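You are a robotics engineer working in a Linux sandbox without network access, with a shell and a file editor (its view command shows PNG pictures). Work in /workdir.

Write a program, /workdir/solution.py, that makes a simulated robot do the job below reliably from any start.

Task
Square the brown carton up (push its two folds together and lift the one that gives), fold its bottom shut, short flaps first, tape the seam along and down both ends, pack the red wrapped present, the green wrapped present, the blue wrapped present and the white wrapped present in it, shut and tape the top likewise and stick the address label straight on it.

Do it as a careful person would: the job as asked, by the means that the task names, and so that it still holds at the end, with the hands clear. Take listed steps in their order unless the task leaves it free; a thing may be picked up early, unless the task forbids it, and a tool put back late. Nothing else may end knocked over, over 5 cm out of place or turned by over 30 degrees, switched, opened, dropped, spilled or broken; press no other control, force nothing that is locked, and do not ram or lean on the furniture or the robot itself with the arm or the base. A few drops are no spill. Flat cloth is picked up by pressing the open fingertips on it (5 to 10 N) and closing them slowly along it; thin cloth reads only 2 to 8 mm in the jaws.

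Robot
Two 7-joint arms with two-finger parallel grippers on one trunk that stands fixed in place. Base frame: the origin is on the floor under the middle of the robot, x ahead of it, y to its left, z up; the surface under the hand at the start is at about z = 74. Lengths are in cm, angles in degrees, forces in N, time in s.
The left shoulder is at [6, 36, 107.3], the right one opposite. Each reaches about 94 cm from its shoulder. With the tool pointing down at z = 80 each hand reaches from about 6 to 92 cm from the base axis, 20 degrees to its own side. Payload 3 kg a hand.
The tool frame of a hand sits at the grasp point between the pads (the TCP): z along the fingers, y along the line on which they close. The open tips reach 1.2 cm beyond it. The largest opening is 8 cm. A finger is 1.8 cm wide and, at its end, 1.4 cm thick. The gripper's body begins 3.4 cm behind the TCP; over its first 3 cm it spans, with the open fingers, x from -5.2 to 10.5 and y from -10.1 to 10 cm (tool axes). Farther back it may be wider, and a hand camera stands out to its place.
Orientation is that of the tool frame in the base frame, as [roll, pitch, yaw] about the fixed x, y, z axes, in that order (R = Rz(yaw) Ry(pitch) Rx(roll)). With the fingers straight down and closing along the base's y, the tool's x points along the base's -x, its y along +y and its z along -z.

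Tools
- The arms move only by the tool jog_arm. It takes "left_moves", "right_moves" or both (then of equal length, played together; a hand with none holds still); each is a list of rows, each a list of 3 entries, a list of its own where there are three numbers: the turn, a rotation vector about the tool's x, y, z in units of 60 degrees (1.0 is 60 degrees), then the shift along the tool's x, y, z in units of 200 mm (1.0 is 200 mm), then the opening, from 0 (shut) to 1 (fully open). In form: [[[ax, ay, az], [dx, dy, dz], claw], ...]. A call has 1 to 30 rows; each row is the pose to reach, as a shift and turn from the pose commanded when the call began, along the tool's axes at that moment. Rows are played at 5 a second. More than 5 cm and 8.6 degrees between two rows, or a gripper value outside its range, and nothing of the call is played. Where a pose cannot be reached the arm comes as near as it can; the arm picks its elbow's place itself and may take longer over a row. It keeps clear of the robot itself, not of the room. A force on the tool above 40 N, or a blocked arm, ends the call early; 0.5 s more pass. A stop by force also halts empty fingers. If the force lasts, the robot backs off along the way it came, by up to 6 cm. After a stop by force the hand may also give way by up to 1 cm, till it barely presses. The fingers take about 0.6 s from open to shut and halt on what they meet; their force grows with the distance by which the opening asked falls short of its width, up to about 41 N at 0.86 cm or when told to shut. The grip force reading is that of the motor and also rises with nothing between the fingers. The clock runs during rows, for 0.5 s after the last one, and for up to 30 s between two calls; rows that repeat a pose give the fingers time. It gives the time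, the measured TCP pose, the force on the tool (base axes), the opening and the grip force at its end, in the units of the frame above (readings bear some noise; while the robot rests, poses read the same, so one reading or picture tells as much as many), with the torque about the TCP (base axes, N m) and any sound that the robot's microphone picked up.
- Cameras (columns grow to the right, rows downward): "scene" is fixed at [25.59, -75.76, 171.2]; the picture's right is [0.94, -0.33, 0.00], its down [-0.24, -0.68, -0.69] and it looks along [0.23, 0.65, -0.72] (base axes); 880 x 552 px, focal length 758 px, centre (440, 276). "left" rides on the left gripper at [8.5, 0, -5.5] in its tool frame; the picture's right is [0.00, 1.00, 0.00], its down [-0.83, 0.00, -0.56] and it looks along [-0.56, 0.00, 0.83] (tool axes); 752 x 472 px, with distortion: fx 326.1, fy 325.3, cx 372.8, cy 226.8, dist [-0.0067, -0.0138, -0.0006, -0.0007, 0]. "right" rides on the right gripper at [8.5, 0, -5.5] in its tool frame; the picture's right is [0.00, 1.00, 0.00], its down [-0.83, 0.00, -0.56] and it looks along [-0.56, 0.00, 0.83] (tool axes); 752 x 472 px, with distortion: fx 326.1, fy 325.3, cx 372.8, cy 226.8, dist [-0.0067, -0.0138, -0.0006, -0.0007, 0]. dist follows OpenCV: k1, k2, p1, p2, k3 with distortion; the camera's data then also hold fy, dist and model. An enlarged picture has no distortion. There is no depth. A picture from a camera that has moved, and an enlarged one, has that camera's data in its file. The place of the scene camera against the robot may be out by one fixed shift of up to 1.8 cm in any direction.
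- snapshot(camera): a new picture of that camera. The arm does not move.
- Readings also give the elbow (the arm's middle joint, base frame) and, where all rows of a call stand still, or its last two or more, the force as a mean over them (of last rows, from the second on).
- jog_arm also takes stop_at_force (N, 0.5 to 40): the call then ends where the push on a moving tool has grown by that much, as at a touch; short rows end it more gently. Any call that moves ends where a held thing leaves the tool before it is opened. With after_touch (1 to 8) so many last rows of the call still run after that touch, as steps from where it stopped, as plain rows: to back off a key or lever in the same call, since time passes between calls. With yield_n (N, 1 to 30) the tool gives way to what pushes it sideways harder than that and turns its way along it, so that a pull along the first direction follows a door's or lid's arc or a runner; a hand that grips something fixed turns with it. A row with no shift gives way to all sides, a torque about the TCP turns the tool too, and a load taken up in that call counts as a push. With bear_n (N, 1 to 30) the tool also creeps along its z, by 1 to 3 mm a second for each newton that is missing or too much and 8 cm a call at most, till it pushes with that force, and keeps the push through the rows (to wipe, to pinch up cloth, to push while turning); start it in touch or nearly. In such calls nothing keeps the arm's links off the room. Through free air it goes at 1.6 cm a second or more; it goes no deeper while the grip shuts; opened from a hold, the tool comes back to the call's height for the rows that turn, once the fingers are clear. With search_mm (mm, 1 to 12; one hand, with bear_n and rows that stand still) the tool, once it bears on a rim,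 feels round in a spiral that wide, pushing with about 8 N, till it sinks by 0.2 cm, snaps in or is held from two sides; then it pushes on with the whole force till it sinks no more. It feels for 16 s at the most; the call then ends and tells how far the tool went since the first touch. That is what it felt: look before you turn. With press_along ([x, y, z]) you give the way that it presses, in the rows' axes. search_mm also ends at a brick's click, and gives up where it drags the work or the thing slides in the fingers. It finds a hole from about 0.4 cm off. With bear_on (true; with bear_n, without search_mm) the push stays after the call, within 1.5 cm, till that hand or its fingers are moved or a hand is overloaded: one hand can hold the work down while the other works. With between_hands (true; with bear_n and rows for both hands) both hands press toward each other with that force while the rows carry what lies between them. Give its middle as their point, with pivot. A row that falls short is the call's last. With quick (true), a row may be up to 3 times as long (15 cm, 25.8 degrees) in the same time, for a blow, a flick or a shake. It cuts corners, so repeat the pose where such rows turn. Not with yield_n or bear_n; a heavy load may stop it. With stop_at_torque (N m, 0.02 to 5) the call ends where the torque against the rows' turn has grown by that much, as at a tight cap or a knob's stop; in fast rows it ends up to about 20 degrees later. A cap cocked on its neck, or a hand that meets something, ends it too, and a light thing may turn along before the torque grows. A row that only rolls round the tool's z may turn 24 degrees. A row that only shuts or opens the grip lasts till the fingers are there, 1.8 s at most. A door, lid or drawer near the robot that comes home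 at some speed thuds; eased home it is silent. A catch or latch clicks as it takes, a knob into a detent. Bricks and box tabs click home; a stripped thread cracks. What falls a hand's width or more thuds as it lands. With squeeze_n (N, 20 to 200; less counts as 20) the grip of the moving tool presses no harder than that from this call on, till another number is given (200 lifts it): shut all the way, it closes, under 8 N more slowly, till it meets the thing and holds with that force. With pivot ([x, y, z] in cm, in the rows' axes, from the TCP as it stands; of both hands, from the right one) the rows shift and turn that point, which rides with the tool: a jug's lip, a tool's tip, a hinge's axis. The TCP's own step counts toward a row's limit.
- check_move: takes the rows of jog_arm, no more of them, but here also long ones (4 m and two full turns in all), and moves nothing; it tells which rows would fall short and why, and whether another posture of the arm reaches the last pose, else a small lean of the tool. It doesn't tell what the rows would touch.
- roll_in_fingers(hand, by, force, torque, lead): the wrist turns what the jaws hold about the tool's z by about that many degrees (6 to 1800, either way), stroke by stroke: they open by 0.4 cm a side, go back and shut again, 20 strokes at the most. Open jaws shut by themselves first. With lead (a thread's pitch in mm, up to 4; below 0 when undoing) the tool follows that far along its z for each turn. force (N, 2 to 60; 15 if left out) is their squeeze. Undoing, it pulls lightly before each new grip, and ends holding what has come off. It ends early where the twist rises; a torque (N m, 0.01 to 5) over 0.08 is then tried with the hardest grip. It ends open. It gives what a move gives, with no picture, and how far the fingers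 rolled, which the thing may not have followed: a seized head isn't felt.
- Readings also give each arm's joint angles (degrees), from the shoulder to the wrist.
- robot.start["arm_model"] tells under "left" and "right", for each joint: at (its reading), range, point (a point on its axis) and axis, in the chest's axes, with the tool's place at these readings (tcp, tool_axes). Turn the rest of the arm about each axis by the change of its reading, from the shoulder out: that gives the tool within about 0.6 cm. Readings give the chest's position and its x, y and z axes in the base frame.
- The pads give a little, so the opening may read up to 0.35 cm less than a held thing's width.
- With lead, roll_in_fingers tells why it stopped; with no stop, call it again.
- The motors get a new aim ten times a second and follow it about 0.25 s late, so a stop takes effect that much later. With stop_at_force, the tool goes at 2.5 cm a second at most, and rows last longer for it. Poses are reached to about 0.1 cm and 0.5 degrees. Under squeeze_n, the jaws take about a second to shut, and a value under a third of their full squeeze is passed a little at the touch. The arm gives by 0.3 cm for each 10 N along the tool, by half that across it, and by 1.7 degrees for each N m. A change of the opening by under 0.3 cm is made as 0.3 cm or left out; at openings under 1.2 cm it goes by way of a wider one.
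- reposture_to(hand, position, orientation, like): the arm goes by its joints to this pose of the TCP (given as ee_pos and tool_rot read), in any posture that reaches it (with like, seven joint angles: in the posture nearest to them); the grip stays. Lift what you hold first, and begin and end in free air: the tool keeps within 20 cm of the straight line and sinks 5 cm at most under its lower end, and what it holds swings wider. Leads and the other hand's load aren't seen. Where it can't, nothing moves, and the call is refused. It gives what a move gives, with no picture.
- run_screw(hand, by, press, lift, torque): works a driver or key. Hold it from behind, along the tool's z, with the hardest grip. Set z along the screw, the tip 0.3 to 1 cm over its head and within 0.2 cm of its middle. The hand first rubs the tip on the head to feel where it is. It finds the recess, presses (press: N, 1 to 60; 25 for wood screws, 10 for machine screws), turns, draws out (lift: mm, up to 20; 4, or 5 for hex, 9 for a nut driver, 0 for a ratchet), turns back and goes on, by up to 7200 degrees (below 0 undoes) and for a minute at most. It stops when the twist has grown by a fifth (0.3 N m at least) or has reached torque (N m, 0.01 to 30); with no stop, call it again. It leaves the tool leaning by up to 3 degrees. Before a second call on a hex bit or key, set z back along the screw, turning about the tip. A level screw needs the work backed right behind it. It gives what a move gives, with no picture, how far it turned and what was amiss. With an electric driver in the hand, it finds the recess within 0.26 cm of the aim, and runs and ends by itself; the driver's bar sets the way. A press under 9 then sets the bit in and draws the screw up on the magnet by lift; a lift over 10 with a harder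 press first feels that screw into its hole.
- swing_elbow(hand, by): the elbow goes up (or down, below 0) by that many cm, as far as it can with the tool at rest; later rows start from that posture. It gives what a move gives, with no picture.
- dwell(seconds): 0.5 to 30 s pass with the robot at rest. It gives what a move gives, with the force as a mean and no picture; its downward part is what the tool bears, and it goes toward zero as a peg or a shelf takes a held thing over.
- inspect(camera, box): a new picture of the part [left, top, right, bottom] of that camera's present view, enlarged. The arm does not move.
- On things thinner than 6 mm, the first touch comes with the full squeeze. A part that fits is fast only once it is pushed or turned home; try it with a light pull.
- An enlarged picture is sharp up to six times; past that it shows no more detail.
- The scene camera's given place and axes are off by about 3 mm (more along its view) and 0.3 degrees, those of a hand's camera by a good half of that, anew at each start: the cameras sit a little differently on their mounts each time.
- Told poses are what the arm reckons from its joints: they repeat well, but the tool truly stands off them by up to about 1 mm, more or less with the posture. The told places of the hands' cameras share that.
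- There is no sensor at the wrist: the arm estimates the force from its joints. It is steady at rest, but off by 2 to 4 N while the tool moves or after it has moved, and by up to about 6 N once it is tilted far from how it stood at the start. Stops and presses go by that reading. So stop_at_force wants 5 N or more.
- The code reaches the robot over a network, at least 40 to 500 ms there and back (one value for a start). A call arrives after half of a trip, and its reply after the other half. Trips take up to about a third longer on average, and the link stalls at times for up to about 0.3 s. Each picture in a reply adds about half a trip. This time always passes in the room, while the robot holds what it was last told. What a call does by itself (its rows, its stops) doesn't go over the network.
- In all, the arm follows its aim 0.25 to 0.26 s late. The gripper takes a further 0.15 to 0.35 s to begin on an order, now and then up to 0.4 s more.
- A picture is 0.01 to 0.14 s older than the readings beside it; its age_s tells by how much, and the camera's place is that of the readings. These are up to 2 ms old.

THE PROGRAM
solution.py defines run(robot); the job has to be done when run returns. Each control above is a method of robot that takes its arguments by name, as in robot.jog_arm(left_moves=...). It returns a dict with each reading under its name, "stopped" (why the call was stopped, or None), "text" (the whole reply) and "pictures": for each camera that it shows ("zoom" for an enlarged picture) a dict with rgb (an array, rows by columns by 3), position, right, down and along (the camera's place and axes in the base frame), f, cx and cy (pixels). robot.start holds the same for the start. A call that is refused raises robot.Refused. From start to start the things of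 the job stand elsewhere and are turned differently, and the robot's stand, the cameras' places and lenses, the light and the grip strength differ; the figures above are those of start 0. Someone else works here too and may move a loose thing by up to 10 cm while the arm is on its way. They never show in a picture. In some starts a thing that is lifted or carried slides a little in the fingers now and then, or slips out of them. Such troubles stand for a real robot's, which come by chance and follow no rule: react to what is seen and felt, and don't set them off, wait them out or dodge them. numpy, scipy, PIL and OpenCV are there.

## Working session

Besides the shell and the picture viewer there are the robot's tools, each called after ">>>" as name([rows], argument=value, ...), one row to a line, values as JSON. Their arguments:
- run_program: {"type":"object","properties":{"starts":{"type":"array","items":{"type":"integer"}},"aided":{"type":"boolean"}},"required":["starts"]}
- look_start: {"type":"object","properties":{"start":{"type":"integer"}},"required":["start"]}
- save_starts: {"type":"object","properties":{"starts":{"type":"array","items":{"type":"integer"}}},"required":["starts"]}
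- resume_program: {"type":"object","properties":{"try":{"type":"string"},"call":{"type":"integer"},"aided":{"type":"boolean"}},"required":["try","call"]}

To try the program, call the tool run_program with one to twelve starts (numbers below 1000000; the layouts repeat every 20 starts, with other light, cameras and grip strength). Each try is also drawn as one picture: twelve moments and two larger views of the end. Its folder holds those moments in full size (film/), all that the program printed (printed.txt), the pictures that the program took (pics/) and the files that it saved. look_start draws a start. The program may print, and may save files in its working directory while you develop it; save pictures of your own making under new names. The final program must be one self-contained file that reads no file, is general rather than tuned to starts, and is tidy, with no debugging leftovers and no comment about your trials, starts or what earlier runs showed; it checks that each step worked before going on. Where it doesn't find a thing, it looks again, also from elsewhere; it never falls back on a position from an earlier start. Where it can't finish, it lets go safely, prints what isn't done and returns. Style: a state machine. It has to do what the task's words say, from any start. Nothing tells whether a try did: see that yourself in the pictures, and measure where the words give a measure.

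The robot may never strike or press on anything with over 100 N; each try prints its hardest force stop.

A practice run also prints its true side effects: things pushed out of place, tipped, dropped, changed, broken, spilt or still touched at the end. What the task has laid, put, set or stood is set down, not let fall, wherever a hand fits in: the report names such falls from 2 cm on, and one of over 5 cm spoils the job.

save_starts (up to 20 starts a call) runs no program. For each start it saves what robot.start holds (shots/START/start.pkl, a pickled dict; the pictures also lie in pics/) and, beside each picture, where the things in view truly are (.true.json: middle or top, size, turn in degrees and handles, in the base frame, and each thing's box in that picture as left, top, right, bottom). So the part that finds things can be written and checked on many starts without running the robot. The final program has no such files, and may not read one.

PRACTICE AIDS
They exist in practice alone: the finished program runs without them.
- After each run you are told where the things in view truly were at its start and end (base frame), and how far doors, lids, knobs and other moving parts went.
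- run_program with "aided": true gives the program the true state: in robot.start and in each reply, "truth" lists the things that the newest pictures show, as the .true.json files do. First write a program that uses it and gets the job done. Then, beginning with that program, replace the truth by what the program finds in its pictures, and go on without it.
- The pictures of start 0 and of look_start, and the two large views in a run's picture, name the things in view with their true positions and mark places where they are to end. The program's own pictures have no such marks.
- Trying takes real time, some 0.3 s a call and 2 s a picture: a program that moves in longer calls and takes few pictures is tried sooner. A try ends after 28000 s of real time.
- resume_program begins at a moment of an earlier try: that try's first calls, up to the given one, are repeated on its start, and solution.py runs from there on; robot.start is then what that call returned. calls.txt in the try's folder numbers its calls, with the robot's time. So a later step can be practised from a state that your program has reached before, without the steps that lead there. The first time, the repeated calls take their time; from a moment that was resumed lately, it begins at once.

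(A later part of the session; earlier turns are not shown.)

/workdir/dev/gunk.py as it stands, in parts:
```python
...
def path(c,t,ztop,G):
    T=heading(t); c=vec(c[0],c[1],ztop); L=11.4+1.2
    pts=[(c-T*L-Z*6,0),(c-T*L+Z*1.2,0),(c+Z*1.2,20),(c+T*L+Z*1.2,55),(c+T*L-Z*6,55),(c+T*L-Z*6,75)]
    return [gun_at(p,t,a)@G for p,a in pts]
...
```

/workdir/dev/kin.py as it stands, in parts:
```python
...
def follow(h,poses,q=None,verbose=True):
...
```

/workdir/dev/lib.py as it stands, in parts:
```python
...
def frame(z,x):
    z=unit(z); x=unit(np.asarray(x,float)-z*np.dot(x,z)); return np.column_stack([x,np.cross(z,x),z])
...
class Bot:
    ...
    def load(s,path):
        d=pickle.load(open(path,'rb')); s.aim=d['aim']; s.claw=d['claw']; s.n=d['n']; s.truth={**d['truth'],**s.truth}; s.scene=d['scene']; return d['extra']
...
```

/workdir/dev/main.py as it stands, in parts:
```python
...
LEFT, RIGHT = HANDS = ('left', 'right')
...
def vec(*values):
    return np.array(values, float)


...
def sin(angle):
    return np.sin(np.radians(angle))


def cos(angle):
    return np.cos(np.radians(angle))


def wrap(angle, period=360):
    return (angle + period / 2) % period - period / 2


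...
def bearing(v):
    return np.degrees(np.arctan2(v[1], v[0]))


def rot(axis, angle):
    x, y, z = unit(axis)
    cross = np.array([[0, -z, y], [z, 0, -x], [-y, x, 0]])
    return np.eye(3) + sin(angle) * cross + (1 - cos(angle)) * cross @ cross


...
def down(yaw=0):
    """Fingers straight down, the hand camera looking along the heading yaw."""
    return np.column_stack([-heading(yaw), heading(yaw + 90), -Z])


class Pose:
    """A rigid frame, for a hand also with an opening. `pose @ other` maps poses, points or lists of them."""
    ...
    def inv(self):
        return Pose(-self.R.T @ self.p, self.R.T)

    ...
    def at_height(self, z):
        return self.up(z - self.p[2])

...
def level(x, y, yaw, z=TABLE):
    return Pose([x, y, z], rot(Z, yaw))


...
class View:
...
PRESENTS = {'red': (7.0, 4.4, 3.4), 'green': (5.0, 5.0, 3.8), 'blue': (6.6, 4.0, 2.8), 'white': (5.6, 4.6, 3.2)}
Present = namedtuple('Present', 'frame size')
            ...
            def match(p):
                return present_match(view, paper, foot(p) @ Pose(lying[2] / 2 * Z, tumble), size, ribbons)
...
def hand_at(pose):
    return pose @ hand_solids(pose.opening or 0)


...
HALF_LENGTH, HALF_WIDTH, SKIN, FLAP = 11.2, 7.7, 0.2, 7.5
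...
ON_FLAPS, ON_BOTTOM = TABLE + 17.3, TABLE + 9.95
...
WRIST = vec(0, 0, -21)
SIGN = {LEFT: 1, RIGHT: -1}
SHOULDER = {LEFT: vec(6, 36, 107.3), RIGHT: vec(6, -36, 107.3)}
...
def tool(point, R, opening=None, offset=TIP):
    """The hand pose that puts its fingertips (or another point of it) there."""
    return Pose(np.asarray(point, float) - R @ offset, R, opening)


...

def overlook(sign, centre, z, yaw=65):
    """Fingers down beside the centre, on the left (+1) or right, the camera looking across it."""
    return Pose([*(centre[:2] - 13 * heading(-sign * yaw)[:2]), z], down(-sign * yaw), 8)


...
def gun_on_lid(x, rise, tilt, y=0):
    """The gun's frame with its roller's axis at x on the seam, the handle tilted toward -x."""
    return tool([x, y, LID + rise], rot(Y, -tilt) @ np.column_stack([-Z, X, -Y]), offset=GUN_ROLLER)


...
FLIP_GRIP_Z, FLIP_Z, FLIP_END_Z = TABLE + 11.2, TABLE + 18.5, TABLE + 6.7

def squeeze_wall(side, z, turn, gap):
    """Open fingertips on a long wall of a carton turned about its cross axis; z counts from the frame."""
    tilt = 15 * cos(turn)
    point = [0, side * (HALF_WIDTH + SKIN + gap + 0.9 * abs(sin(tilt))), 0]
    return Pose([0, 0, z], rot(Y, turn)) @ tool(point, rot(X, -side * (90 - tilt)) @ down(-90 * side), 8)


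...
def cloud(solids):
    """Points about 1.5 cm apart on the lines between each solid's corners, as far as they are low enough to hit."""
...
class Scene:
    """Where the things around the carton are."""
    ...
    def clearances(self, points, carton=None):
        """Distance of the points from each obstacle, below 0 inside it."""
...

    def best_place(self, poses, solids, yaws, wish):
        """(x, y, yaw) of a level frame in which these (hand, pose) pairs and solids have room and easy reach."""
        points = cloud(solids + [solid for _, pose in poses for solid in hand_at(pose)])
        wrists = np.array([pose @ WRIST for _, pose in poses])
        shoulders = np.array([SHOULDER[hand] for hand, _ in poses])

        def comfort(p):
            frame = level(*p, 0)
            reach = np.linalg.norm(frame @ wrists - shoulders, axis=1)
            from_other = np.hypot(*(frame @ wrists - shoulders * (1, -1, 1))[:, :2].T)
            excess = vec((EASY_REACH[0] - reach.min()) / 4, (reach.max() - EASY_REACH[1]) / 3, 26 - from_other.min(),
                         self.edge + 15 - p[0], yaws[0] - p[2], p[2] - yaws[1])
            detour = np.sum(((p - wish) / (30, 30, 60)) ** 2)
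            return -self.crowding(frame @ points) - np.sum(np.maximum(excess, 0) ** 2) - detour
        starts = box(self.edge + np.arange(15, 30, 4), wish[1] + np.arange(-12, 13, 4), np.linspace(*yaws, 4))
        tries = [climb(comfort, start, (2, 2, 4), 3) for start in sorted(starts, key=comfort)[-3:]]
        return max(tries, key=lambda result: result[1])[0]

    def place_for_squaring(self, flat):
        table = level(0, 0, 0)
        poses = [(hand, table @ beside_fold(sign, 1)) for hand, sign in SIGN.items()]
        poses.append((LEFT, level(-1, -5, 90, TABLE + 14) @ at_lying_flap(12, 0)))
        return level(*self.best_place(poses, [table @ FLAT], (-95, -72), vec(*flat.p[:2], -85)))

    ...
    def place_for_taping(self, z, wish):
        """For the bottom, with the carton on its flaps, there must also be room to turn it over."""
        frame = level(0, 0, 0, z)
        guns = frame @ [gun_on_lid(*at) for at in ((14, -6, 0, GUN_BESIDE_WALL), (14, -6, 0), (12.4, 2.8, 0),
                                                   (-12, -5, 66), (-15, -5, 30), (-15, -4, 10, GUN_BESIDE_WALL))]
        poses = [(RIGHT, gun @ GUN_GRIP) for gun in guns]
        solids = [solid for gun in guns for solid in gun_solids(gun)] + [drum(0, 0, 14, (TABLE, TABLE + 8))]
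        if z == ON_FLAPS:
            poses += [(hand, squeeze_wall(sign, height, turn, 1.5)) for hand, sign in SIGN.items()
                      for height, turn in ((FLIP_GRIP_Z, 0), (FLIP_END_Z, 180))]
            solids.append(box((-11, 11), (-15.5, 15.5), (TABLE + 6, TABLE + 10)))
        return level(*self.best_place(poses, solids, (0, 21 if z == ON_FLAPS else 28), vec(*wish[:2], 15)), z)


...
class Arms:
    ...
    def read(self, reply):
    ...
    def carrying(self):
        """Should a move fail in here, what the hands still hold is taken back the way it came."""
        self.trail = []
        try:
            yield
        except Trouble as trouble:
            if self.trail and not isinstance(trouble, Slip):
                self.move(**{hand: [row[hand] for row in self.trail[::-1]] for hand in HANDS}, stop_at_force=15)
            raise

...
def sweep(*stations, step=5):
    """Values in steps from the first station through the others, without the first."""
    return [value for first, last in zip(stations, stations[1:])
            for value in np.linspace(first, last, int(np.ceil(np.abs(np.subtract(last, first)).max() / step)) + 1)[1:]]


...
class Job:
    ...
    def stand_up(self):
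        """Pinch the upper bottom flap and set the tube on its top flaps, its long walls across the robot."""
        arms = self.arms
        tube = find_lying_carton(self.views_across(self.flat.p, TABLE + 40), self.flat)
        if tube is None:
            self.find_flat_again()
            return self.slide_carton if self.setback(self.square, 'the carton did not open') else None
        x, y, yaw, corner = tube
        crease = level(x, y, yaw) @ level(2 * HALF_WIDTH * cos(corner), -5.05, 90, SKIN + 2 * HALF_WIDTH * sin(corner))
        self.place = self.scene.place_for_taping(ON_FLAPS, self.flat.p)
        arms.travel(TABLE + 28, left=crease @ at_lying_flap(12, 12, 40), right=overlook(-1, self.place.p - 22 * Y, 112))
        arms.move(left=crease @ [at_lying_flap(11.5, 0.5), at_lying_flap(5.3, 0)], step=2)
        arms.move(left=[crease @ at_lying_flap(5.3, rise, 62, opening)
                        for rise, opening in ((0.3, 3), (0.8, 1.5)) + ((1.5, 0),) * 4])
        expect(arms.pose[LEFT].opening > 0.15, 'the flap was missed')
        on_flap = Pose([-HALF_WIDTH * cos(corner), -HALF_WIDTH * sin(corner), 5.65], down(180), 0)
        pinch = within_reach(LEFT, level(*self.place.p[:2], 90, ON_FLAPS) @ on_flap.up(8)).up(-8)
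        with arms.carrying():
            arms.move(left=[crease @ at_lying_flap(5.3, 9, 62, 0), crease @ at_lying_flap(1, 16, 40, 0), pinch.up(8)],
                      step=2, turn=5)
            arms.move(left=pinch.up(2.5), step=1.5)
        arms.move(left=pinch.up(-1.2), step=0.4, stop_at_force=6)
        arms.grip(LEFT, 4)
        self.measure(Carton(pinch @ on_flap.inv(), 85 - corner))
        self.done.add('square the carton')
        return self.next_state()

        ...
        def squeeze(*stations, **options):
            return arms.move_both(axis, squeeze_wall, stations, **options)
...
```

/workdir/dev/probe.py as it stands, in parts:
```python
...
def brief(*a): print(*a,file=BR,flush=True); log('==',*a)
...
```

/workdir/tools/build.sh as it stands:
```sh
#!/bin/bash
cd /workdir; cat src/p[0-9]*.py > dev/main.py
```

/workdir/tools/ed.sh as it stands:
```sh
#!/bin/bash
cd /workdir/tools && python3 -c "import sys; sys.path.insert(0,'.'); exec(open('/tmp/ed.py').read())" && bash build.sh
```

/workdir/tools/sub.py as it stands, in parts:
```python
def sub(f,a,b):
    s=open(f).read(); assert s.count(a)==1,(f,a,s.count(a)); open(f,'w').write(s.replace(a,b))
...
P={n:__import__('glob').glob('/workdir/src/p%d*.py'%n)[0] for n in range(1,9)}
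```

```bash
cd /workdir; cat tools/plan.py; cat dev/kin.py; cat dev/gap.py | head -70; cat tools/sub.py; cat /tmp/t.py
```

```text
import sys,time,pickle; sys.path.insert(0,'/workdir/dev')
import kin, lib, numpy as np
from main import *
W=pickle.load(open('/workdir/dev/scenes.pkl','rb'))
L=lambda P: lib.Pose(P.p,P.R)
def start(h,c):
    P=overlook(SIGN[h],c,112); return kin.ik(h,L(P),[0,10,20 if h==LEFT else 0,115,0,55,-50 if h==LEFT else -65],it=100)[0]
def chk(h,c,ps):
    q,w=kin.follow(h,[L(p) for p in ps],start(h,c),verbose=False); return '%s%.0f'%('!' if w[0]>.2 or w[1]>1 else '',w[2])
last={}
b0=Scene.best_place
def bp(self,poses,solids,yaws,wish):
    p=b0(self,poses,solids,yaws,wish); pts=level(*p,0)@cloud(solids + [solid for _, pose in poses for solid in hand_at(pose)]); c=self.clearances(pts)
    names=['feed','lab','board','gh','groll','gnose']+list(self.presents)+['wall','leaf']
    r=[np.linalg.norm(level(*p,0)@P@(-21*Z)-SHOULDER[h]) for h,P in poses]
    last['s']='%s c%.1f %s r%.0f-%.0f'%(str(p.round().astype(int).tolist()).replace(' ',''),c.min(),names[c.argmin()],min(r),max(r)); return p
Scene.best_place=bp
if __name__=='__main__':
  for n,(s,f) in sorted(W.items()):
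    t=time.time(); p=s.place_for_squaring(f); o=['%d e%.0f'%(n,s.edge)]; p=p.p
    tape=[gun_on_lid(*a)@GUN_GRIP for a in ((0,8,0,-22.7),(0,-3.5,0,-22.7),(0,-3.5,0,-10.7),(14.5,4,0),(12,-5,0),(12,1,0),(2,1,0),(-6,1,20),(-11.4,1,40),(-12,-1,66),(-11.5,-5,66),(-12,-5,36),(-15,-5,30))]
    for z in (ON_FLAPS,ON_BOTTOM):
        if z==ON_BOTTOM: s.presents={}
        F=s.place_for_taping(z,p); p=F.p; o+=['|',last['s'],chk(RIGHT,p,[Pose([p[0],-40,108],down(0))]+F@tape)]
        if z==ON_FLAPS: o+=[chk(h,p,F.at_height(0)@[squeeze_wall(SIGN[h],z,t,g) for z,t,g in ((100,0,4),(85,0,0),(92.5,0,0),(92.5,60,0),(92.5,120,0),(92.5,180,0),(80.7,180,0),(100,180,8))]) for h in HANDS]
    print(*o,flush=True)
from lib import *
import pickle
M=pickle.load(open('/workdir/shots/0/start.pkl','rb'))['arm_model']
CH=vec(0,0,107.28)
def rod(a,t):
    K=np.array([[0,-a[2],a[1]],[a[2],0,-a[0]],[-a[1],a[0],0]]); return np.eye(3)+np.sin(t)*K+(1-np.cos(t))*K@K
def fk(h,q):
    m=M[h]; R=np.eye(3); p=np.zeros(3); A=[];P=[]
    for i in range(7):
        a=unit(m['axis'][i]); c=np.array(m['point'][i]); A.append(R@a); P.append(R@c+p+CH)
        Q=rod(a,np.radians(q[i]-m['at'][i])); p=p+R@(c-Q@c); R=R@Q
    return Pose(R@np.array(m['tcp'])+p+CH,R@np.array(m['tool_axes']).T),np.array(A),np.array(P)
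def ik(h,T,q,it=60,pull=0.0):
    q=np.array(q,float); lo,hi=np.array(M[h]['range']).T; mid=(lo+hi)/2; half=(hi-lo)/2
    for k in range(it):
        F,A,P=fk(h,q); e=np.r_[(T.p-F.p)/20,np.radians(rotvec(T.R@F.R.T))]
        if np.abs(e).max()<2e-4 and k>2: break
        J=np.vstack([np.cross(A,F.p-P).T/20,A.T])
        u=(q-mid)/half; w=1/(1+ 30*np.abs(u)**8); Jw=J*w
        Ji=Jw.T@np.linalg.inv(Jw@J.T+1e-4*np.eye(6))
        g=-0.05*np.sign(u)*np.abs(u)**7*(k<it-15)
        d=Ji@e+(np.eye(7)-Ji@J)@g; d*=min(1,0.25/max(np.abs(d).max(),1e-9))
        q=np.clip(q+np.degrees(d),lo,hi)
    F,_,P=fk(h,q); return q,F.gap(T),np.min(np.minimum(q-lo,hi-q)),P
def follow(h,poses,q=None,verbose=True):
    q=np.array(M[h]['at']) if q is None else q; cur=fk(h,q)[0]; worst=(0,0,999)
    for T in poses:
        d,a=cur.gap(T); n=int(max(1,d/5,a/10)); w=[0,0,999]
        for k in range(1,n+1):
            q,g,m,P=ik(h,cur.toward(T,k/n),q); w=[max(w[0],g[0]),max(w[1],g[1]),min(w[2],m)]
        cur=T; worst=(max(worst[0],w[0]),max(worst[1],w[1]),min(worst[2],w[2]))
        if verbose: print(h[0],T,np.round(q).astype(int).tolist(),'err %.1f %.1f margin %.0f'%tuple(w),'elbow',P[3].round().tolist(),'wrist',P[5].round().tolist())
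    return q,worst
from main import *
from scipy.optimize import nnls
NAMES='f1 f2 body box cam wrist'.split()
def dist(A,B):
    D=(A[:,None]-B[None]).reshape(-1,3)
    w,_=nnls(np.vstack([D.T,1e3*np.ones(len(D))]),vec(0,0,0,1e3),maxiter=3000); return np.linalg.norm(w@D/w.sum())
def gap(L,R,limit=6):
    best=(limit,'')
    for a,A in zip(NAMES,hand_at(L)):
        for b,B in zip(NAMES,hand_at(R)):
            ca,cb=A.mean(0),B.mean(0); u=unit(cb-ca)
            if (B@u).min()-(A@u).max()>best[0]: continue
            d=dist(A[::2] if a=='wrist' else A,B[::2] if b=='wrist' else B)
            if d<best[0]: best=(round(d,1),a+'-'+b)
    return best
import pickle
AM=pickle.load(open('/workdir/shots/0/start.pkl','rb'))['arm_model']
def joints_at(h,q):
    m=AM[h]; R=np.eye(3); p=np.zeros(3); P=[];A=[]
    for i in range(7):
        a=unit(m['axis'][i]); c=np.array(m['point'][i]); P.append(R@c+p+vec(0,0,107.28)); A.append(R@a)
        Q=rot(a,q[i]-m['at'][i]); p=p+R@(c-Q@c); R=R@Q
    return np.array(P),np.array(A),Pose(R@np.array(m['tcp'])+p+vec(0,0,107.28),R@np.array(m['tool_axes']).T,4)
def links(h,q):
    P,A,T=joints_at(h,q); z=T.R[:,2]
    return dict(upper=np.array([P[1],P[3]]),fore=np.array([P[3],P[5]-20*A[4]*np.sign(A[4]@(P[5]-P[3])),P[5]]),j6=np.array([P[5]-4*A[5],P[5]+4*A[5],T.p-21*z]),j7=np.array([T.p-26*z,T.p-14*z]),cam=hand_at(T)[4],body=hand_at(T)[2])
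RAD=dict(upper=6.5,fore=6,j6=5,j7=4.5,cam=0,body=0)
def armgap(ql,qr):
    L,R=links(LEFT,ql),links(RIGHT,qr)
    return min((round(dist(L[a],R[b])-RAD[a]-RAD[b],1),a+'-'+b) for a in L for b in R if RAD[a]+RAD[b]>0)
def sub(f,a,b):
    s=open(f).read(); assert s.count(a)==1,(f,a,s.count(a)); open(f,'w').write(s.replace(a,b))
def between(f,a,b,new):
    s=open(f).read(); i=s.index(a); j=s.index(b,i+1) if b else len(s); open(f,'w').write(s[:i]+new+s[j:])
P={n:__import__('glob').glob('/workdir/src/p%d*.py'%n)[0] for n in range(1,9)}
import re,glob,sys
sys.path.insert(0,'/workdir/dev')
from gap import *
for r in sorted(glob.glob('/workdir/runs/06[0-4]*')):
    src=open(r+'/main_used.py').read().split('\n'); n=[i+1 for i,l in enumerate(src) if 'gun(-13.2, -1.8, 66)' in l][0]
    for l in open(r+'/log.txt'):
        if l.startswith('#') and re.search(r'tape:%d '%n,l) and ' r[' in l:
            q=eval(re.search(r'q(\[.*?\])',l).group(1)); o=re.search(r' o([\d.]+)',l).group(1)
            P,A,T=joints_at(RIGHT,q); g=T@GUN_GRIP.inv(); tail=g@vec(-15.3,-1.77,0); d=tail-SHOULDER[RIGHT]
            if np.hypot(*d[:2])<19: print(r[-12:],o,np.round(tail,1),'dist %.1f'%np.hypot(*d[:2]),'J2 axis',np.round(A[1][:2],1),'along %.1f'%(d@A[1]),'wrist %.1f'%np.linalg.norm(T@WRIST-SHOULDER[RIGHT]),q[:4])
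```

```bash
cd /workdir; cat src/p4*.py; grep -n "def \|^[A-Z_, ]* = " src/p3*.py src/p2*.py
```

```text
# ---------------------------------------------------------------- the carton
# Its frame lies in the middle of the upper short creases, x along the long walls. Flap angles count inward
# from upright. Side +1 is the long flap at +y, end +1 the short flap at +x.

HALF_LENGTH, HALF_WIDTH, SKIN, FLAP = 11.2, 7.7, 0.2, 7.5
LONG_CREASE, LID, FLUTES_PER_CM = 0.35, 0.6, 1.3
ON_FLAPS, ON_BOTTOM = TABLE + 17.3, TABLE + 9.95


class Carton:
    """The standing carton: its frame, its shear and the angles of its upper flaps."""

    def __init__(self, frame, shear=0, long=(0, 0), short=(0, 0)):
        self.frame, self.shear = frame, shear
        self.long, self.short = dict(zip((1, -1), long)), dict(zip((1, -1), short))

    @classmethod
    def of(cls, params, z):
        return cls(level(*params[:3], z), params[3], params[4:6], params[6:8])

    def params(self):
        return vec(*self.frame.p[:2], self.frame.yaw, self.shear, *self.long.values(), *self.short.values())

    def flap(self, index, angle):
        """(frame, solid) of an upper flap at this angle: the long ones at +y and -y, the short ones at +x and -x."""
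        sign, across = (1, -1)[index % 2], heading(90 - self.shear)
        crease, axis, half_width = ((sign * HALF_WIDTH * across + LONG_CREASE * Z, -sign * X, 11) if index < 2
                                    else (sign * HALF_LENGTH * X, sign * across, 7.3))
        frame = Pose(crease, rot(axis, -angle) @ np.column_stack([axis, np.cross(Z, axis), Z]))
        return self.frame @ frame, box((-half_width, half_width), (-SKIN, SKIN), (0, FLAP))

    def parts(self):
        """(frame, solid) of the body and the flaps."""
        body = box((-HALF_LENGTH - SKIN, HALF_LENGTH + SKIN), (-HALF_WIDTH - SKIN, HALF_WIDTH + SKIN),
                   (TABLE - self.frame.p[2], LONG_CREASE)) @ np.array([X, heading(90 - self.shear), Z])
        return [(self.frame, body)] + [self.flap(*flap) for flap in enumerate(self.params()[4:])]

    def solids(self):
        return [frame @ solid for frame, solid in self.parts()]

    def between_short_flaps(self, y):
        """The x of the middle of the gap between the short flaps."""
        return FLAP * (sin(self.short[-1]) - sin(self.short[1])) / 2 + y * sin(np.clip(self.shear, -3, 3))

    def placed(self, frame):
        return Carton(frame, self.shear, self.long.values(), self.short.values())


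def flutes(view, frame, solid):
    """How strongly the flutes of the card, which show only in a cut edge, show along this flap's free edge."""
    if unit(frame.inv() @ view.position - FLAP * Z)[2] < 0.1:
        return 0
    x = np.linspace(-1, 1, 4)[:, None] * (solid[-1, 0] - 2.8) + np.linspace(-2.3, 2.3, 47)
    light = sample(view.light, view.project(frame @ (x[..., None] * X + FLAP * Z)))
    light = (light - light.mean(1, keepdims=True)) * np.hanning(47)
    finer, at, coarser = (abs(np.mean(light * np.exp(2j * np.pi * x * (FLUTES_PER_CM + detuning)), 1))
                          for detuning in (0.45, 0, -0.45))
    return np.median(4 * at - 2 * (finer + coarser))


def flap_angle(views, carton, index):
    """A flap hardly shows in the silhouette, so its free edge is sought; where none shows, the belief stands."""
    belief, angles = carton.params()[4 + index], np.arange(-80 if index < 2 else -12, 80, 1.5)
    if index >= 2 and min(carton.long.values()) > 26:
        return belief
    scores = [sum(flutes(view, *carton.flap(index, angle)) for view in views) for angle in angles]
    return angles[np.argmax(scores)] if max(scores) > (0.05 if belief > 75 else 0.02) else belief


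def fit_carton(views, guess):
    """The carton near this guess that fills the most cardboard in the pictures: (area, carton, match)."""
    def carton(params):
        return Carton.of(params, guess.frame.p[2])

    def fitted(params, spread):
        return fit(views, cardboard, lambda p: carton(p).solids(), params, spread)
    params, _ = fitted(guess.params(), (3, 3, 8, 0, 0, 0, 0, 0))
    for _ in range(3):
        outlined, match = fitted(params, (0.5, 0.5, 2, 4, 6, 6, 6, 6))
        params = np.r_[outlined[:4], [flap_angle(views, carton(outlined), index) for index in range(4)]]
        if abs(params - outlined).max() < 8:
            break
    area = sum((cardboard(view) * view.seen)[view.cover(carton(params).solids())].sum() for view in views)
    return area, carton(params), match


def taped_share(views, frame):
    """How much of the seam shows the tape, which is warmer in colour than the card on either side of it."""
    points = frame @ box(np.arange(-10, 10.1, 1), (-5, -0.7, 0.7, 5), (LID,)).reshape(-1, 4, 3)
    taped = []
    for view in views:
        warm = sample(view.warm, view.project(points))
        taped.append(warm[:, 1:3].min(1) - warm[:, ::3].mean(1) > 0.25)
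    return np.mean(np.any(taped, 0))


def best_carton(views, guesses):
    _, carton, match = max((fit_carton(views, guess) for guess in guesses), key=lambda result: result[0])
    return carton if match > 0.6 else None


def lying_solid(x, y, yaw, corner):
    """The carton as a tube on its front wall, opened to this corner angle; x, y is that wall's middle."""
    lean = 2 * HALF_WIDTH * vec(cos(corner), 0, sin(corner))
    wall = box((-HALF_LENGTH - 0.1, HALF_LENGTH + 0.1), (-12.5, 12.5), (0,))
    return level(x, y, yaw) @ np.vstack([wall, wall + lean + 2 * SKIN * Z])


def find_lying_carton(views, flat):
    """(x, y, yaw, corner angle) of the opened tube that was this flat carton."""
    start = (*(flat @ vec(-7.5, 0, 0))[:2], flat.yaw, 65)
    params, match = fit(views, cardboard, lambda p: [lying_solid(*p)], start, (3, 3, 8, 12))
    return params if match > 0.6 and params[3] > 35 else None
src/p3_things.py:5:PRESENTS = {'red': (7.0, 4.4, 3.4), 'green': (5.0, 5.0, 3.8), 'blue': (6.6, 4.0, 2.8), 'white': (5.6, 4.6, 3.2)}
src/p3_things.py:7:BOARD = box((-9.5, 9.5), (-8.5, 8.5), (0, 0.8))
src/p3_things.py:8:LABEL_Z = TABLE + 7.5
src/p3_things.py:9:LABEL = box((-5.7, 5.7), (-3.8, 3.8), (0,))
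src/p3_things.py:10:UNDER_LABEL = box((-5.7, -3.3), (-3.8, 3.8), (-7.5, 0.5))
src/p3_things.py:11:FEEDER = box((-3.3, 8.5), (-6, 6), (-7.5, 0))
src/p3_things.py:12:LEAFLET_LEAN = 20
src/p3_things.py:13:GUN_Z = TABLE + 2.9
src/p3_things.py:14:GUN_HUB = drum(3.6, 0.87, 3.63, (2.45,))
src/p3_things.py:15:GUN_HANDLE = box((-15.3, -2.4), (-2.87, -0.69), (-1.55, 1.55))
src/p3_things.py:16:GUN_ROLL = drum(3.6, 0.87, 5.4, (-2.9, 2.6))
src/p3_things.py:17:GUN_NOSE = box((7.5, 15.4), (-6.4, -1.5), (-2.9, 2.6))
src/p3_things.py:18:GUN_PLATE = np.array([(x, y, -2.75) for x, y in ((-3.6, -2.9), (-3.6, 2.45), (6.5, 2.35), (15, -4.9), (14.3, -6))])
src/p3_things.py:19:GUN_ROLLER = vec(14.15, -5.15, 0)
src/p3_things.py:20:CORNERS = box((-1, 1), (-1, 1), (-1, 1))
src/p3_things.py:21:FLAT = box((-18.3, 18.3), (-12.5, 12.5), (0.1, 1.0))
src/p3_things.py:24:def rectangle(x0, x1, y0, y1):
src/p3_things.py:28:def shade(view):
src/p3_things.py:34:def cardboard(view):
src/p3_things.py:38:def red_plastic(view):
src/p3_things.py:42:def off_table(view):
src/p3_things.py:46:def wrapping(view, name):
src/p3_things.py:60:def without(plan, solids):
src/p3_things.py:69:def find_table(views):
src/p3_things.py:79:def find_leaflet(views, edge):
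src/p3_things.py:88:def follow_flat_carton(views, flat):
src/p3_things.py:93:def find_flat_carton(views):
src/p3_things.py:101:    def slots(frame):
src/p3_things.py:108:def gun_solids(frame):
src/p3_things.py:112:def find_gun(views):
src/p3_things.py:121:def find_red(views):
src/p3_things.py:128:def red_ray(view):
src/p3_things.py:136:def fit_gun(views, pose_of, starts, steps):
src/p3_things.py:144:    def score(pose):
src/p3_things.py:163:def find_fallen_gun(views, guess=None):
src/p3_things.py:174:    def pose_of(start, p):
src/p3_things.py:180:def find_label(views):
src/p3_things.py:186:    def paper(view):
src/p3_things.py:193:def find_label_on_lid(view, guess):
src/p3_things.py:200:def find_board(views, taken):
src/p3_things.py:206:def present_solid(size):
src/p3_things.py:210:def ribbon_samples(size):
src/p3_things.py:223:def present_match(view, paper, pose, size, ribbons):
src/p3_things.py:237:def find_present(view, name, board, taken):
src/p3_things.py:254:            def foot(p):
src/p3_things.py:258:            def match(p):
src/p3_things.py:274:def hand_solids(opening):
src/p3_things.py:283:def hand_at(pose):
src/p2_vision.py:5:MAP_RES = 3
src/p2_vision.py:6:MAP_X, MAP_Y = np.arange(10, 115, 1 / MAP_RES), np.arange(-85, 75, 1 / MAP_RES)
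src/p2_vision.py:9:def ramp(value, zero, width):
src/p2_vision.py:16:    def __init__(self, picture, blockers=()):
src/p2_vision.py:30:    def hide(self, solids, margin=0.25):
src/p2_vision.py:33:    def table_colour(self):
src/p2_vision.py:39:    def balance(self, table_colour):
src/p2_vision.py:43:    def project(self, points):
src/p2_vision.py:47:    def paint(self, image, solid, value):
src/p2_vision.py:53:    def cover(self, solids, shrink=1):
src/p2_vision.py:60:    def pixels_per_cm(self, point):
src/p2_vision.py:63:    def outline(self, solids):
src/p2_vision.py:82:    def outline_pixels(self, samples, solids):
src/p2_vision.py:88:def sample(image, uv):
src/p2_vision.py:95:def plan_view(views, evidence, z):
src/p2_vision.py:106:def spot(plan, patches, yaws):
src/p2_vision.py:122:def fit(views, evidence, model, start, spread, rough=True):
src/p2_vision.py:133:        def overlap(p):
src/p2_vision.py:159:def edge_offsets(image, uv, normals, reach):
```

```bash
cd /workdir; cat > /tmp/ed.py <<'EOF'
from sub import *
sub(P[3],"GUN_ROLLER = vec(14.15, -5.15, 0)\n","GUN_ROLLER, GUN_TAIL = vec(14.15, -5.15, 0), vec(-15.3, -1.77, 0)\n")
sub(P[6],'''    def best_place(self, poses, solids, yaws, wish):
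        """(x, y, yaw) of a level frame in which these (hand, pose) pairs and solids have room and easy reach."""''',
'''    def best_place(self, poses, solids, yaws, wish, lacks=lambda frame: ()):
        """(x, y, yaw) of a level frame in which these (hand, pose) pairs and solids have room and easy reach."""''')
sub(P[6],"self.edge + 15 - p[0], yaws[0] - p[2], p[2] - yaws[1])","self.edge + 15 - p[0], yaws[0] - p[2], p[2] - yaws[1], *lacks(frame))")
sub(P[6],'''        return level(*self.best_place(poses, solids, (0, 21 if z == ON_FLAPS else 28), vec(*wish[:2], 15)), z)''',
'''
        def lacks(place):
            """At the near wall the gun's handle points at the right shoulder, which is widest at its own height."""
            gap = np.hypot(*(place @ guns[3] @ GUN_TAIL - SHOULDER[RIGHT])[:2])
            return [2 * ((12.5 if z == ON_FLAPS else 9.5) - gap)]
        return level(*self.best_place(poses, solids, (0, 21 if z == ON_FLAPS else 28), vec(*wish[:2], 15), lacks), z)''')
sub(P[6],"(-12, -5, 66), (-15, -5, 30)","(-13.2, -1.8, 66), (-12, -5, 66), (-15, -5, 30)")
EOF
tools/ed.sh; cat > tools/plan.py <<'EOF'
import sys,time,pickle; sys.path.insert(0,'/workdir/dev')
import kin, lib, numpy as np
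from main import *
W=pickle.load(open('/workdir/dev/scenes.pkl','rb'))
L=lambda P: lib.Pose(P.p,P.R)
last={}
b0=Scene.best_place
def bp(self,poses,solids,yaws,wish,*a):
    p=b0(self,poses,solids,yaws,wish,*a); pts=level(*p,0)@cloud(solids + [solid for _, pose in poses for solid in hand_at(pose)]); c=self.clearances(pts)
    names=['feed','lab','board','gh','groll','gnose']+list(self.presents)+['wall','leaf']
    r=[np.linalg.norm(level(*p,0)@P@(-21*Z)-SHOULDER[h]) for h,P in poses]
    last['s']='%s c%.1f %s r%.0f-%.0f'%(str(p.round().astype(int).tolist()).replace(' ',''),c.min(),names[c.argmin()],min(r),max(r)); return p
Scene.best_place=bp
if __name__=='__main__':
  for n,(s,f) in sorted(W.items()):
    t=time.time(); p=s.place_for_squaring(f); o=['%d e%.0f'%(n,s.edge)]; p=p.p
    for z in (ON_FLAPS,ON_BOTTOM):
        if z==ON_BOTTOM: s.presents={}
        F=s.place_for_taping(z,p); p=F.p
        o+=['|',last['s'],'tail%.1f'%np.hypot(*(F@gun_on_lid(-13.2,-1.8,66)@GUN_TAIL-SHOULDER[RIGHT])[:2])]
        if z==ON_FLAPS:
            h=F.at_height(0)@squeeze_wall(1,92.5,90,0); o+=['az%.0f'%(bearing(h@WRIST-SHOULDER[LEFT])-bearing(h.R[:,2]))]
    print(*o,flush=True)
EOF
python3 tools/plan.py
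```

```text
Traceback (most recent call last):
  File "/workdir/tools/plan.py", line 16, in <module>
    t=time.time(); p=s.place_for_squaring(f); o=['%d e%.0f'%(n,s.edge)]; p=p.p
                     ~~~~~~~~~~~~~~~~~~~~^^^
  File "/workdir/dev/main.py", line 974, in place_for_squaring
    return level(*self.best_place(poses, [table @ FLAT], (-95, -72), vec(*flat.p[:2], -85)))
                  ~~~~~~~~~~~~~~~^^^^^^^^^^^^^^^^^^^^^^^^^^^^^^^^^^^^^^^^^^^^^^^^^^^^^^^^^^
  File "/workdir/tools/plan.py", line 9, in bp
    p=b0(self,poses,solids,yaws,wish,*a); pts=level(*p,0)@cloud(solids + [solid for _, pose in poses for solid in hand_at(pose)]); c=self.clearances(pts)
  File "/workdir/dev/main.py", line 967, in best_place
    tries = [climb(comfort, start, (2, 2, 4), 3) for start in sorted(starts, key=comfort)[-3:]]
                                                              ~~~~~~^^^^^^^^^^^^^^^^^^^^^
  File "/workdir/dev/main.py", line 965, in comfort
    return -self.crowding(frame @ points) - np.sum(np.maximum(excess, 0) ** 2) - detour
            ~~~~~~~~~~~~~^^^^^^^^^^^^^^^^
  File "/workdir/dev/main.py", line 950, in crowding
    return np.sum(np.maximum(room - self.clearances(points, carton), 0) ** 2)
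                                    ~~~~~~~~~~~~~~~^^^^^^^^^^^^^^^^
  File "/workdir/dev/main.py", line 941, in clearances
    for frame, solid in self.obstacles() + (carton.parts() if carton else []):
                        ~~~~~~~~~~~~~~^^
  File "/workdir/dev/main.py", line 933, in obstacles
    things = self.small_things() + [(level(0, self.left_end, 0), WALL)]
             ~~~~~~~~~~~~~~~~~^^
  File "/workdir/dev/main.py", line 929, in small_things
    things += [(present.frame, present_solid(present.size)) for present in self.presents.values() if present]
                ^^^^^^^^^^^^^
AttributeError: 'Pose' object has no attribute 'frame'
```

```bash
cd /workdir; cat > /tmp/mk.py <<'EOF'
import sys,glob,pickle,re; sys.path.insert(0,'/workdir/dev')
from main import *
W={}
for r in sorted(glob.glob('/workdir/runs/06[1-4]*')):
    n=int(r.split('start')[1])%20
    for f in sorted(glob.glob(r+'/state_*.pkl'),key=lambda f:int(f.split('state_')[1].split('_')[0]))[:3]:
        try: d=pickle.load(open(f,'rb'))
        except Exception as e: continue
        if d['state']=='slide_carton' and all(isinstance(p,Present) for p in d['job']['scene'].presents.values() if p): W[n]=(d['job']['scene'],d['job']['flat'])
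print(sorted(W)); pickle.dump(W,open('/workdir/dev/scenes2.pkl','wb'))
O=pickle.load(open('/workdir/dev/scenes.pkl','rb'))
for n,(s,f) in O.items():
    if n%20 not in W:
        s.presents={k:Present(p,vec(*PRESENTS[k])) if p is not None else None for k,p in s.presents.items()}; W[n%20]=(s,f)
print(sorted(W)); pickle.dump(W,open('/workdir/dev/scenes2.pkl','wb'))
EOF
python3 /tmp/mk.py; sed -i 's/scenes.pkl/scenes2.pkl/' tools/plan.py; python3 tools/plan.py
```

```text
[0, 1, 2, 3, 4, 5, 6, 7, 8, 9, 10, 11, 12, 13, 14, 15, 16, 17, 18, 19]
[0, 1, 2, 3, 4, 5, 6, 7, 8, 9, 10, 11, 12, 13, 14, 15, 16, 17, 18, 19]
0 e34 | [57,-4,8] c2.3 leaf r31-73 tail29.4 az69 | [57,5,0] c2.4 leaf r36-73 tail42.6
1 e29 | [50,-13,21] c0.8 leaf r29-73 tail12.5 az38 | [45,-26,28] c2.6 groll r37-72 tail9.7
2 e35 | [61,-1,0] c2.2 leaf r33-74 tail38.7 az83 | [58,-2,0] c2.4 leaf r33-72 tail36.6
3 e44 | [61,0,0] c2.4 blue r34-74 tail39.3 az84 | [59,1,0] c7.7 board r35-74 tail39.6
4 e34 | [61,-7,1] c2.3 leaf r32-74 tail32.5 az75 | [49,-15,26] c5.0 leaf r34-75 tail9.5
5 e34 | [51,-13,21] c2.3 leaf r30-73 tail12.6 az38 | [49,-25,24] c2.3 groll r37-75 tail9.5
6 e29 | [53,-14,15] c1.8 leaf r29-73 tail15.5 az47 | [46,-25,28] c3.9 groll r37-73 tail9.5
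7 e39 | [63,-10,0] c2.4 feed r32-75 tail31.6 az74 | [60,-1,0] c3.1 board r35-74 tail38.1
8 e30 | [52,-16,17] c2.1 leaf r29-72 tail12.3 az41 | [52,-22,13] c2.1 leaf r32-73 tail9.5
9 e39 | [54,-17,18] c2.4 groll r32-76 tail13.4 az40 | [54,-26,9] c2.5 gh r34-75 tail10.8
10 e39 | [54,-14,19] c2.4 groll r32-75 tail15.1 az42 | [61,-7,0] c2.6 board r34-74 tail33.2
11 e29 | [52,-13,21] c2.2 leaf r31-74 tail13.4 az38 | [47,-11,28] c2.1 leaf r33-73 tail9.7
12 e34 | [52,-14,21] c2.4 leaf r31-74 tail12.4 az37 | [49,-14,24] c1.9 leaf r33-73 tail9.7
13 e29 | [51,2,21] c2.5 board r31-74 tail26.0 az60 | [54,7,4] c2.4 board r35-72 tail41.7
14 e34 | [57,1,6] c2.3 lab r32-73 tail35.7 az78 | [54,7,5] c2.4 leaf r35-73 tail41.0
15 e29 | [55,-7,16] c1.5 groll r31-75 tail21.7 az55 | [48,-12,28] c2.5 groll r34-74 tail9.8
16 e30 | [53,-14,21] c2.4 groll r32-75 tail13.3 az38 | [46,-26,28] c3.9 groll r37-73 tail9.7
17 e24 | [50,-12,20] c1.6 groll r29-72 tail13.0 az39 | [48,-14,19] c2.0 leaf r30-71 tail10.8
18 e29 | [49,-3,21] c1.8 leaf r28-72 tail20.6 az51 | [52,3,0] c2.1 leaf r31-68 tail39.4
19 e29 | [51,-11,19] c0.9 leaf r28-72 tail14.6 az43 | [50,4,0] c2.1 leaf r31-66 tail40.1
```

```bash
cd /workdir; cat > /tmp/dr.py <<'EOF'
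import sys,glob,pickle,re; sys.path.insert(0,'/workdir/dev')
from main import *
for r in sorted(glob.glob('/workdir/runs/06[34]*')):
    o=[r[-12:]]
    L=open(r+'/brief.txt').read().split('\n')
    S={}
    for f in glob.glob(r+'/state_*.pkl'):
        d=pickle.load(open(f,'rb')); S[d['n']]=d
    st=None
    for l in L:
        m=re.match(r'>(\w+) #(\d+)',l)
        if m: st=m.group(1); d=S.get(int(m.group(2))); place=d['job']['place'] if d else None; k=0
        m=re.match(r' #\d+ carton (\[.*?\])',l)
        if m and st in('fold_long_flaps','hold_flaps_shut','check_taped') and place:
            p=eval(m.group(1)); e=place.inv()@vec(p[0],p[1],0)
            o.append('%s(%.1f,%.1f,%.0f)'%(st[0],e[0],e[1],p[2]-place.yaw))
    print(*o)
EOF
python3 /tmp/dr.py
```

```text
063_start128 f(-0.1,0.2,-0) f(0.2,-0.0,1) h(-0.2,0.2,1) h(1.5,-0.1,8) h(-2.2,-0.6,10)
063_start129 f(0.0,0.0,-0) f(1.6,-0.1,-1) h(1.6,0.1,-1) c(5.7,-0.5,5)
063_start130 f(-0.1,-0.2,0) f(-0.3,-0.3,0) h(-0.7,-0.1,1) c(1.3,-0.6,7)
063_start132 f(0.3,0.2,0) f(0.2,0.1,1) h(0.1,0.2,0) c(4.1,-0.1,6)
063_start134 f(-0.0,-0.0,0) f(0.1,-0.0,1) h(-0.2,0.1,-3) c(3.9,-0.0,5)
063_start136 f(-0.4,0.1,0) f(-0.0,0.2,0) h(-0.1,0.2,0) c(4.4,-0.4,8)
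064_start140 f(0.2,0.1,0) f(-0.4,-0.0,2) h(-0.7,0.3,-0) c(-0.5,0.1,3) f(0.0,-0.4,-0) f(0.2,-0.3,1) h(0.0,-0.1,0) c(0.3,-0.2,1)
064_start141 f(-0.2,-0.0,1) f(0.3,-0.1,0) h(0.3,-0.3,1) h(-0.3,-0.3,1) h(-0.0,-0.3,1) c(0.4,-0.4,4)
064_start142 f(0.1,0.1,1) f(-0.1,0.2,0) h(-0.5,0.2,0) c(-0.1,0.3,4) f(0.1,-0.8,-0) f(0.1,-0.7,1) h(-0.5,-0.8,0) c(0.1,-0.8,1)
064_start143 f(0.2,0.2,0) f(1.6,0.2,-1) h(1.4,0.0,-1) c(1.6,0.1,1) f(-0.1,-0.9,-0) f(-0.3,-0.8,1) h(-0.7,-1.0,-0) c(-0.4,-0.9,0)
064_start144 f(0.2,-0.1,0) f(-0.2,-0.1,1) h(-0.5,-0.1,2) h(-0.2,0.1,3) c(-0.1,-0.2,6)
064_start145 f(-0.2,0.2,1) f(-0.0,0.3,1) h(-0.2,0.3,1) c(0.3,0.2,3) f(-0.0,-0.6,1) f(-1.6,-0.2,2) h(-1.7,0.1,1) c(-1.3,-0.2,2)
064_start146 f(0.1,-0.2,1) f(-0.4,-0.2,1) h(-0.5,0.1,1) c(-0.2,-0.2,3) f(-0.1,-0.6,1) f(0.0,-0.8,-1) h(-0.2,-0.4,-1) h(-0.3,-0.4,-2) c(0.1,-0.6,-2)
064_start147 f(0.2,0.2,0) f(0.4,0.2,1) h(-0.1,0.0,0) c(0.2,0.0,3) f(0.1,-0.4,-1) f(-1.6,-0.4,2) h(-2.1,-0.4,2) c(-1.7,-0.4,2)
064_start148 f(-0.4,0.1,1) f(0.4,-0.0,1) h(-0.0,0.4,1) c(0.7,-0.2,6)
064_start149 f(-0.2,0.4,-0) f(0.6,0.3,0) h(0.4,0.6,-0) c(0.8,0.4,3) f(-0.4,-0.5,0) f(-0.2,-0.6,-0) h(-0.4,-0.4,-1) c(-0.0,-0.6,-1)
064_start150 f(-1.0,0.5,1) f(-0.2,0.6,1) h(-0.6,0.9,0) c(-0.1,0.8,2) f(-0.4,-0.7,-1) h(-0.9,-0.3,0) c(-0.6,-0.5,-0)
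064_start151 f(0.1,-0.1,-0) f(-0.1,-0.0,1) h(-0.5,0.1,1) c(-0.1,-0.1,4) f(-0.2,-0.2,-0) f(0.0,-0.3,0) h(-0.5,-0.2,-0) c(-0.1,-0.3,-0)
```

```bash
cd /workdir; cat > /tmp/ed.py <<'EOF'
from sub import *
sub(P[5],'''def squeeze_wall(side, z, turn, gap):
    """Open fingertips on a long wall of a carton turned about its cross axis; z counts from the frame."""
    tilt = 15 * cos(turn)
    point = [0, side * (HALF_WIDTH + SKIN + gap + 0.9 * abs(sin(tilt))), 0]
    return Pose([0, 0, z], rot(Y, turn)) @ tool(point, rot(X, -side * (90 - tilt)) @ down(-90 * side), 8)
''','''def squeeze_wall(side, z, turn, gap, yaw=0):
    """Open fingertips on a long wall of a carton turned about its cross axis; z counts from the frame."""
    tilt, carton = 15 * cos(turn), Pose([0, 0, z], rot(Z, yaw) @ rot(Y, turn))
    point = [0, side * (HALF_WIDTH + SKIN + gap + 0.9 * abs(sin(tilt))), 0]
    return carton @ tool(point, rot(X, -side * (90 - tilt)) @ down(-90 * side), 8)
''')
sub(P[5],'''def overlook(''','''def left_wrist_bend(pose):
    """Seen from above, how far the fingers point to the right of the left arm's line; near 0 the wrist locks."""
    return wrap(bearing(pose @ WRIST - SHOULDER[LEFT]) - bearing(pose.R[:, 2]))


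def overlook(''')
sub(P[8],'''        with arms.carrying():
            squeeze((FLIP_Z, 0, -0.8), step=1.5)
            squeeze(*((FLIP_Z, turn, -0.8) for turn in sweep(0, 180, step=6)))
''','''        swing = np.clip(44 - left_wrist_bend(arms.aim[LEFT]), 0, 14)
        with arms.carrying():
            squeeze((FLIP_Z, 0, -0.8), step=1.5)
            squeeze(*((FLIP_Z, turn, -0.8, -swing * sin(turn) ** 0.7) for turn in sweep(0, 174, step=6)),
                    (FLIP_Z, 180, -0.8))
''')
sub(P[7],"for hand in HANDS}, stop_at_force=15)","for hand in HANDS}, stop_at_force=25)")
EOF
tools/ed.sh; cat > /tmp/k.py <<'EOF'
import sys,pickle,glob; sys.path.insert(0,'/workdir/dev')
import kin, lib
from main import *
L=lambda P: lib.Pose(P.p,P.R)
for r,n in (('064_start141',196),('064_start144',166),('064_start148',137),('064_start146',0),('064_start151',0)):
    for f in glob.glob(f'/workdir/runs/{r}/state_*.pkl'):
        d=pickle.load(open(f,'rb'))
        if d['state']=='turn_over': break
    axis=d['job']['carton'].frame.at_height(0); q0=d['arms']['joints']
    bend=left_wrist_bend(axis@squeeze_wall(1,FLIP_GRIP_Z,0,-.8))
    for sw,pw in ((0,1),(np.clip(44-bend,0,14),1),(np.clip(44-bend,0,14),0.7)):
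      o=[]
      for h in HANDS:
        st=[(FLIP_GRIP_Z+14,0,4),(FLIP_GRIP_Z,0,0),(FLIP_Z,0,0)]+[(FLIP_Z,t,0,-sw*abs(sin(t))**pw) for t in range(10,181,10)]+[(FLIP_END_Z,180,0),(FLIP_END_Z+22,180,6),(FLIP_END_Z+22,90,6)]
        q=q0[h]; qs=[]
        for s in st:
            q,w=kin.follow(h,[L(axis@squeeze_wall(SIGN[h],*s))],q,verbose=False); qs.append(np.r_[q,w])
        qs=np.array(qs); o.append('%s J5 %.0f..%.0f J6 %.0f margin %.0f err %.1f'%(h[0],qs[:,4].min(),qs[:,4].max(),qs[:,5].min(),qs[:,9].min(),qs[:,7].max()))
      print(r,np.round(axis.p[:2]),round(axis.yaw),'bend %.0f swing %.0f'%(bend,sw),pw,*o)
EOF
python3 /tmp/k.py
```

```text
064_start141 [ 47. -16.] 25 bend 24 swing 0 1 l J5 142..164 J6 42 margin 0 err 0.0 r J5 13..37 J6 65 margin 35 err 0.0
064_start141 [ 47. -16.] 25 bend 24 swing 14 1 l J5 126..156 J6 30 margin 8 err 0.0 r J5 13..49 J6 65 margin 35 err 0.0
064_start141 [ 47. -16.] 25 bend 24 swing 14 0.7 l J5 125..156 J6 42 margin 8 err 0.0 r J5 13..50 J6 65 margin 35 err 0.0
064_start144 [ 52. -18.] 27 bend 22 swing 0 1 l J5 141..164 J6 40 margin 0 err 0.2 r J5 60..75 J6 106 margin 42 err 0.0
064_start144 [ 52. -18.] 27 bend 22 swing 14 1 l J5 125..156 J6 39 margin 8 err 0.0 r J5 60..80 J6 106 margin 42 err 0.0
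064_start144 [ 52. -18.] 27 bend 22 swing 14 0.7 l J5 124..156 J6 37 margin 8 err 0.0 r J5 60..80 J6 106 margin 42 err 0.0
064_start148 [ 51. -16.] 27 bend 23 swing 0 1 l J5 142..164 J6 42 margin 0 err 0.0 r J5 64..79 J6 109 margin 41 err 0.0
064_start148 [ 51. -16.] 27 bend 23 swing 14 1 l J5 124..155 J6 40 margin 8 err 0.0 r J5 64..84 J6 109 margin 41 err 0.0
064_start148 [ 51. -16.] 27 bend 23 swing 14 0.7 l J5 123..155 J6 39 margin 8 err 0.0 r J5 64..84 J6 109 margin 41 err 0.0
064_start146 [ 50. -15.] 24 bend 29 swing 0 1 l J5 138..158 J6 38 margin 6 err 0.0 r J5 62..77 J6 102 margin 39 err 0.0
064_start146 [ 50. -15.] 24 bend 29 swing 14 1 l J5 122..150 J6 44 margin 14 err 0.0 r J5 62..82 J6 102 margin 39 err 0.0
064_start146 [ 50. -15.] 24 bend 29 swing 14 0.7 l J5 121..150 J6 44 margin 14 err 0.0 r J5 62..83 J6 102 margin 39 err 0.0
064_start151 [ 51. -13.] 25 bend 30 swing 0 1 l J5 138..157 J6 29 margin 7 err 0.0 r J5 66..81 J6 106 margin 41 err 0.0
064_start151 [ 51. -13.] 25 bend 30 swing 14 1 l J5 123..150 J6 44 margin 14 err 0.0 r J5 66..86 J6 106 margin 41 err 0.0
064_start151 [ 51. -13.] 25 bend 30 swing 14 0.7 l J5 122..150 J6 44 margin 14 err 0.0 r J5 66..87 J6 105 margin 41 err 0.0
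```

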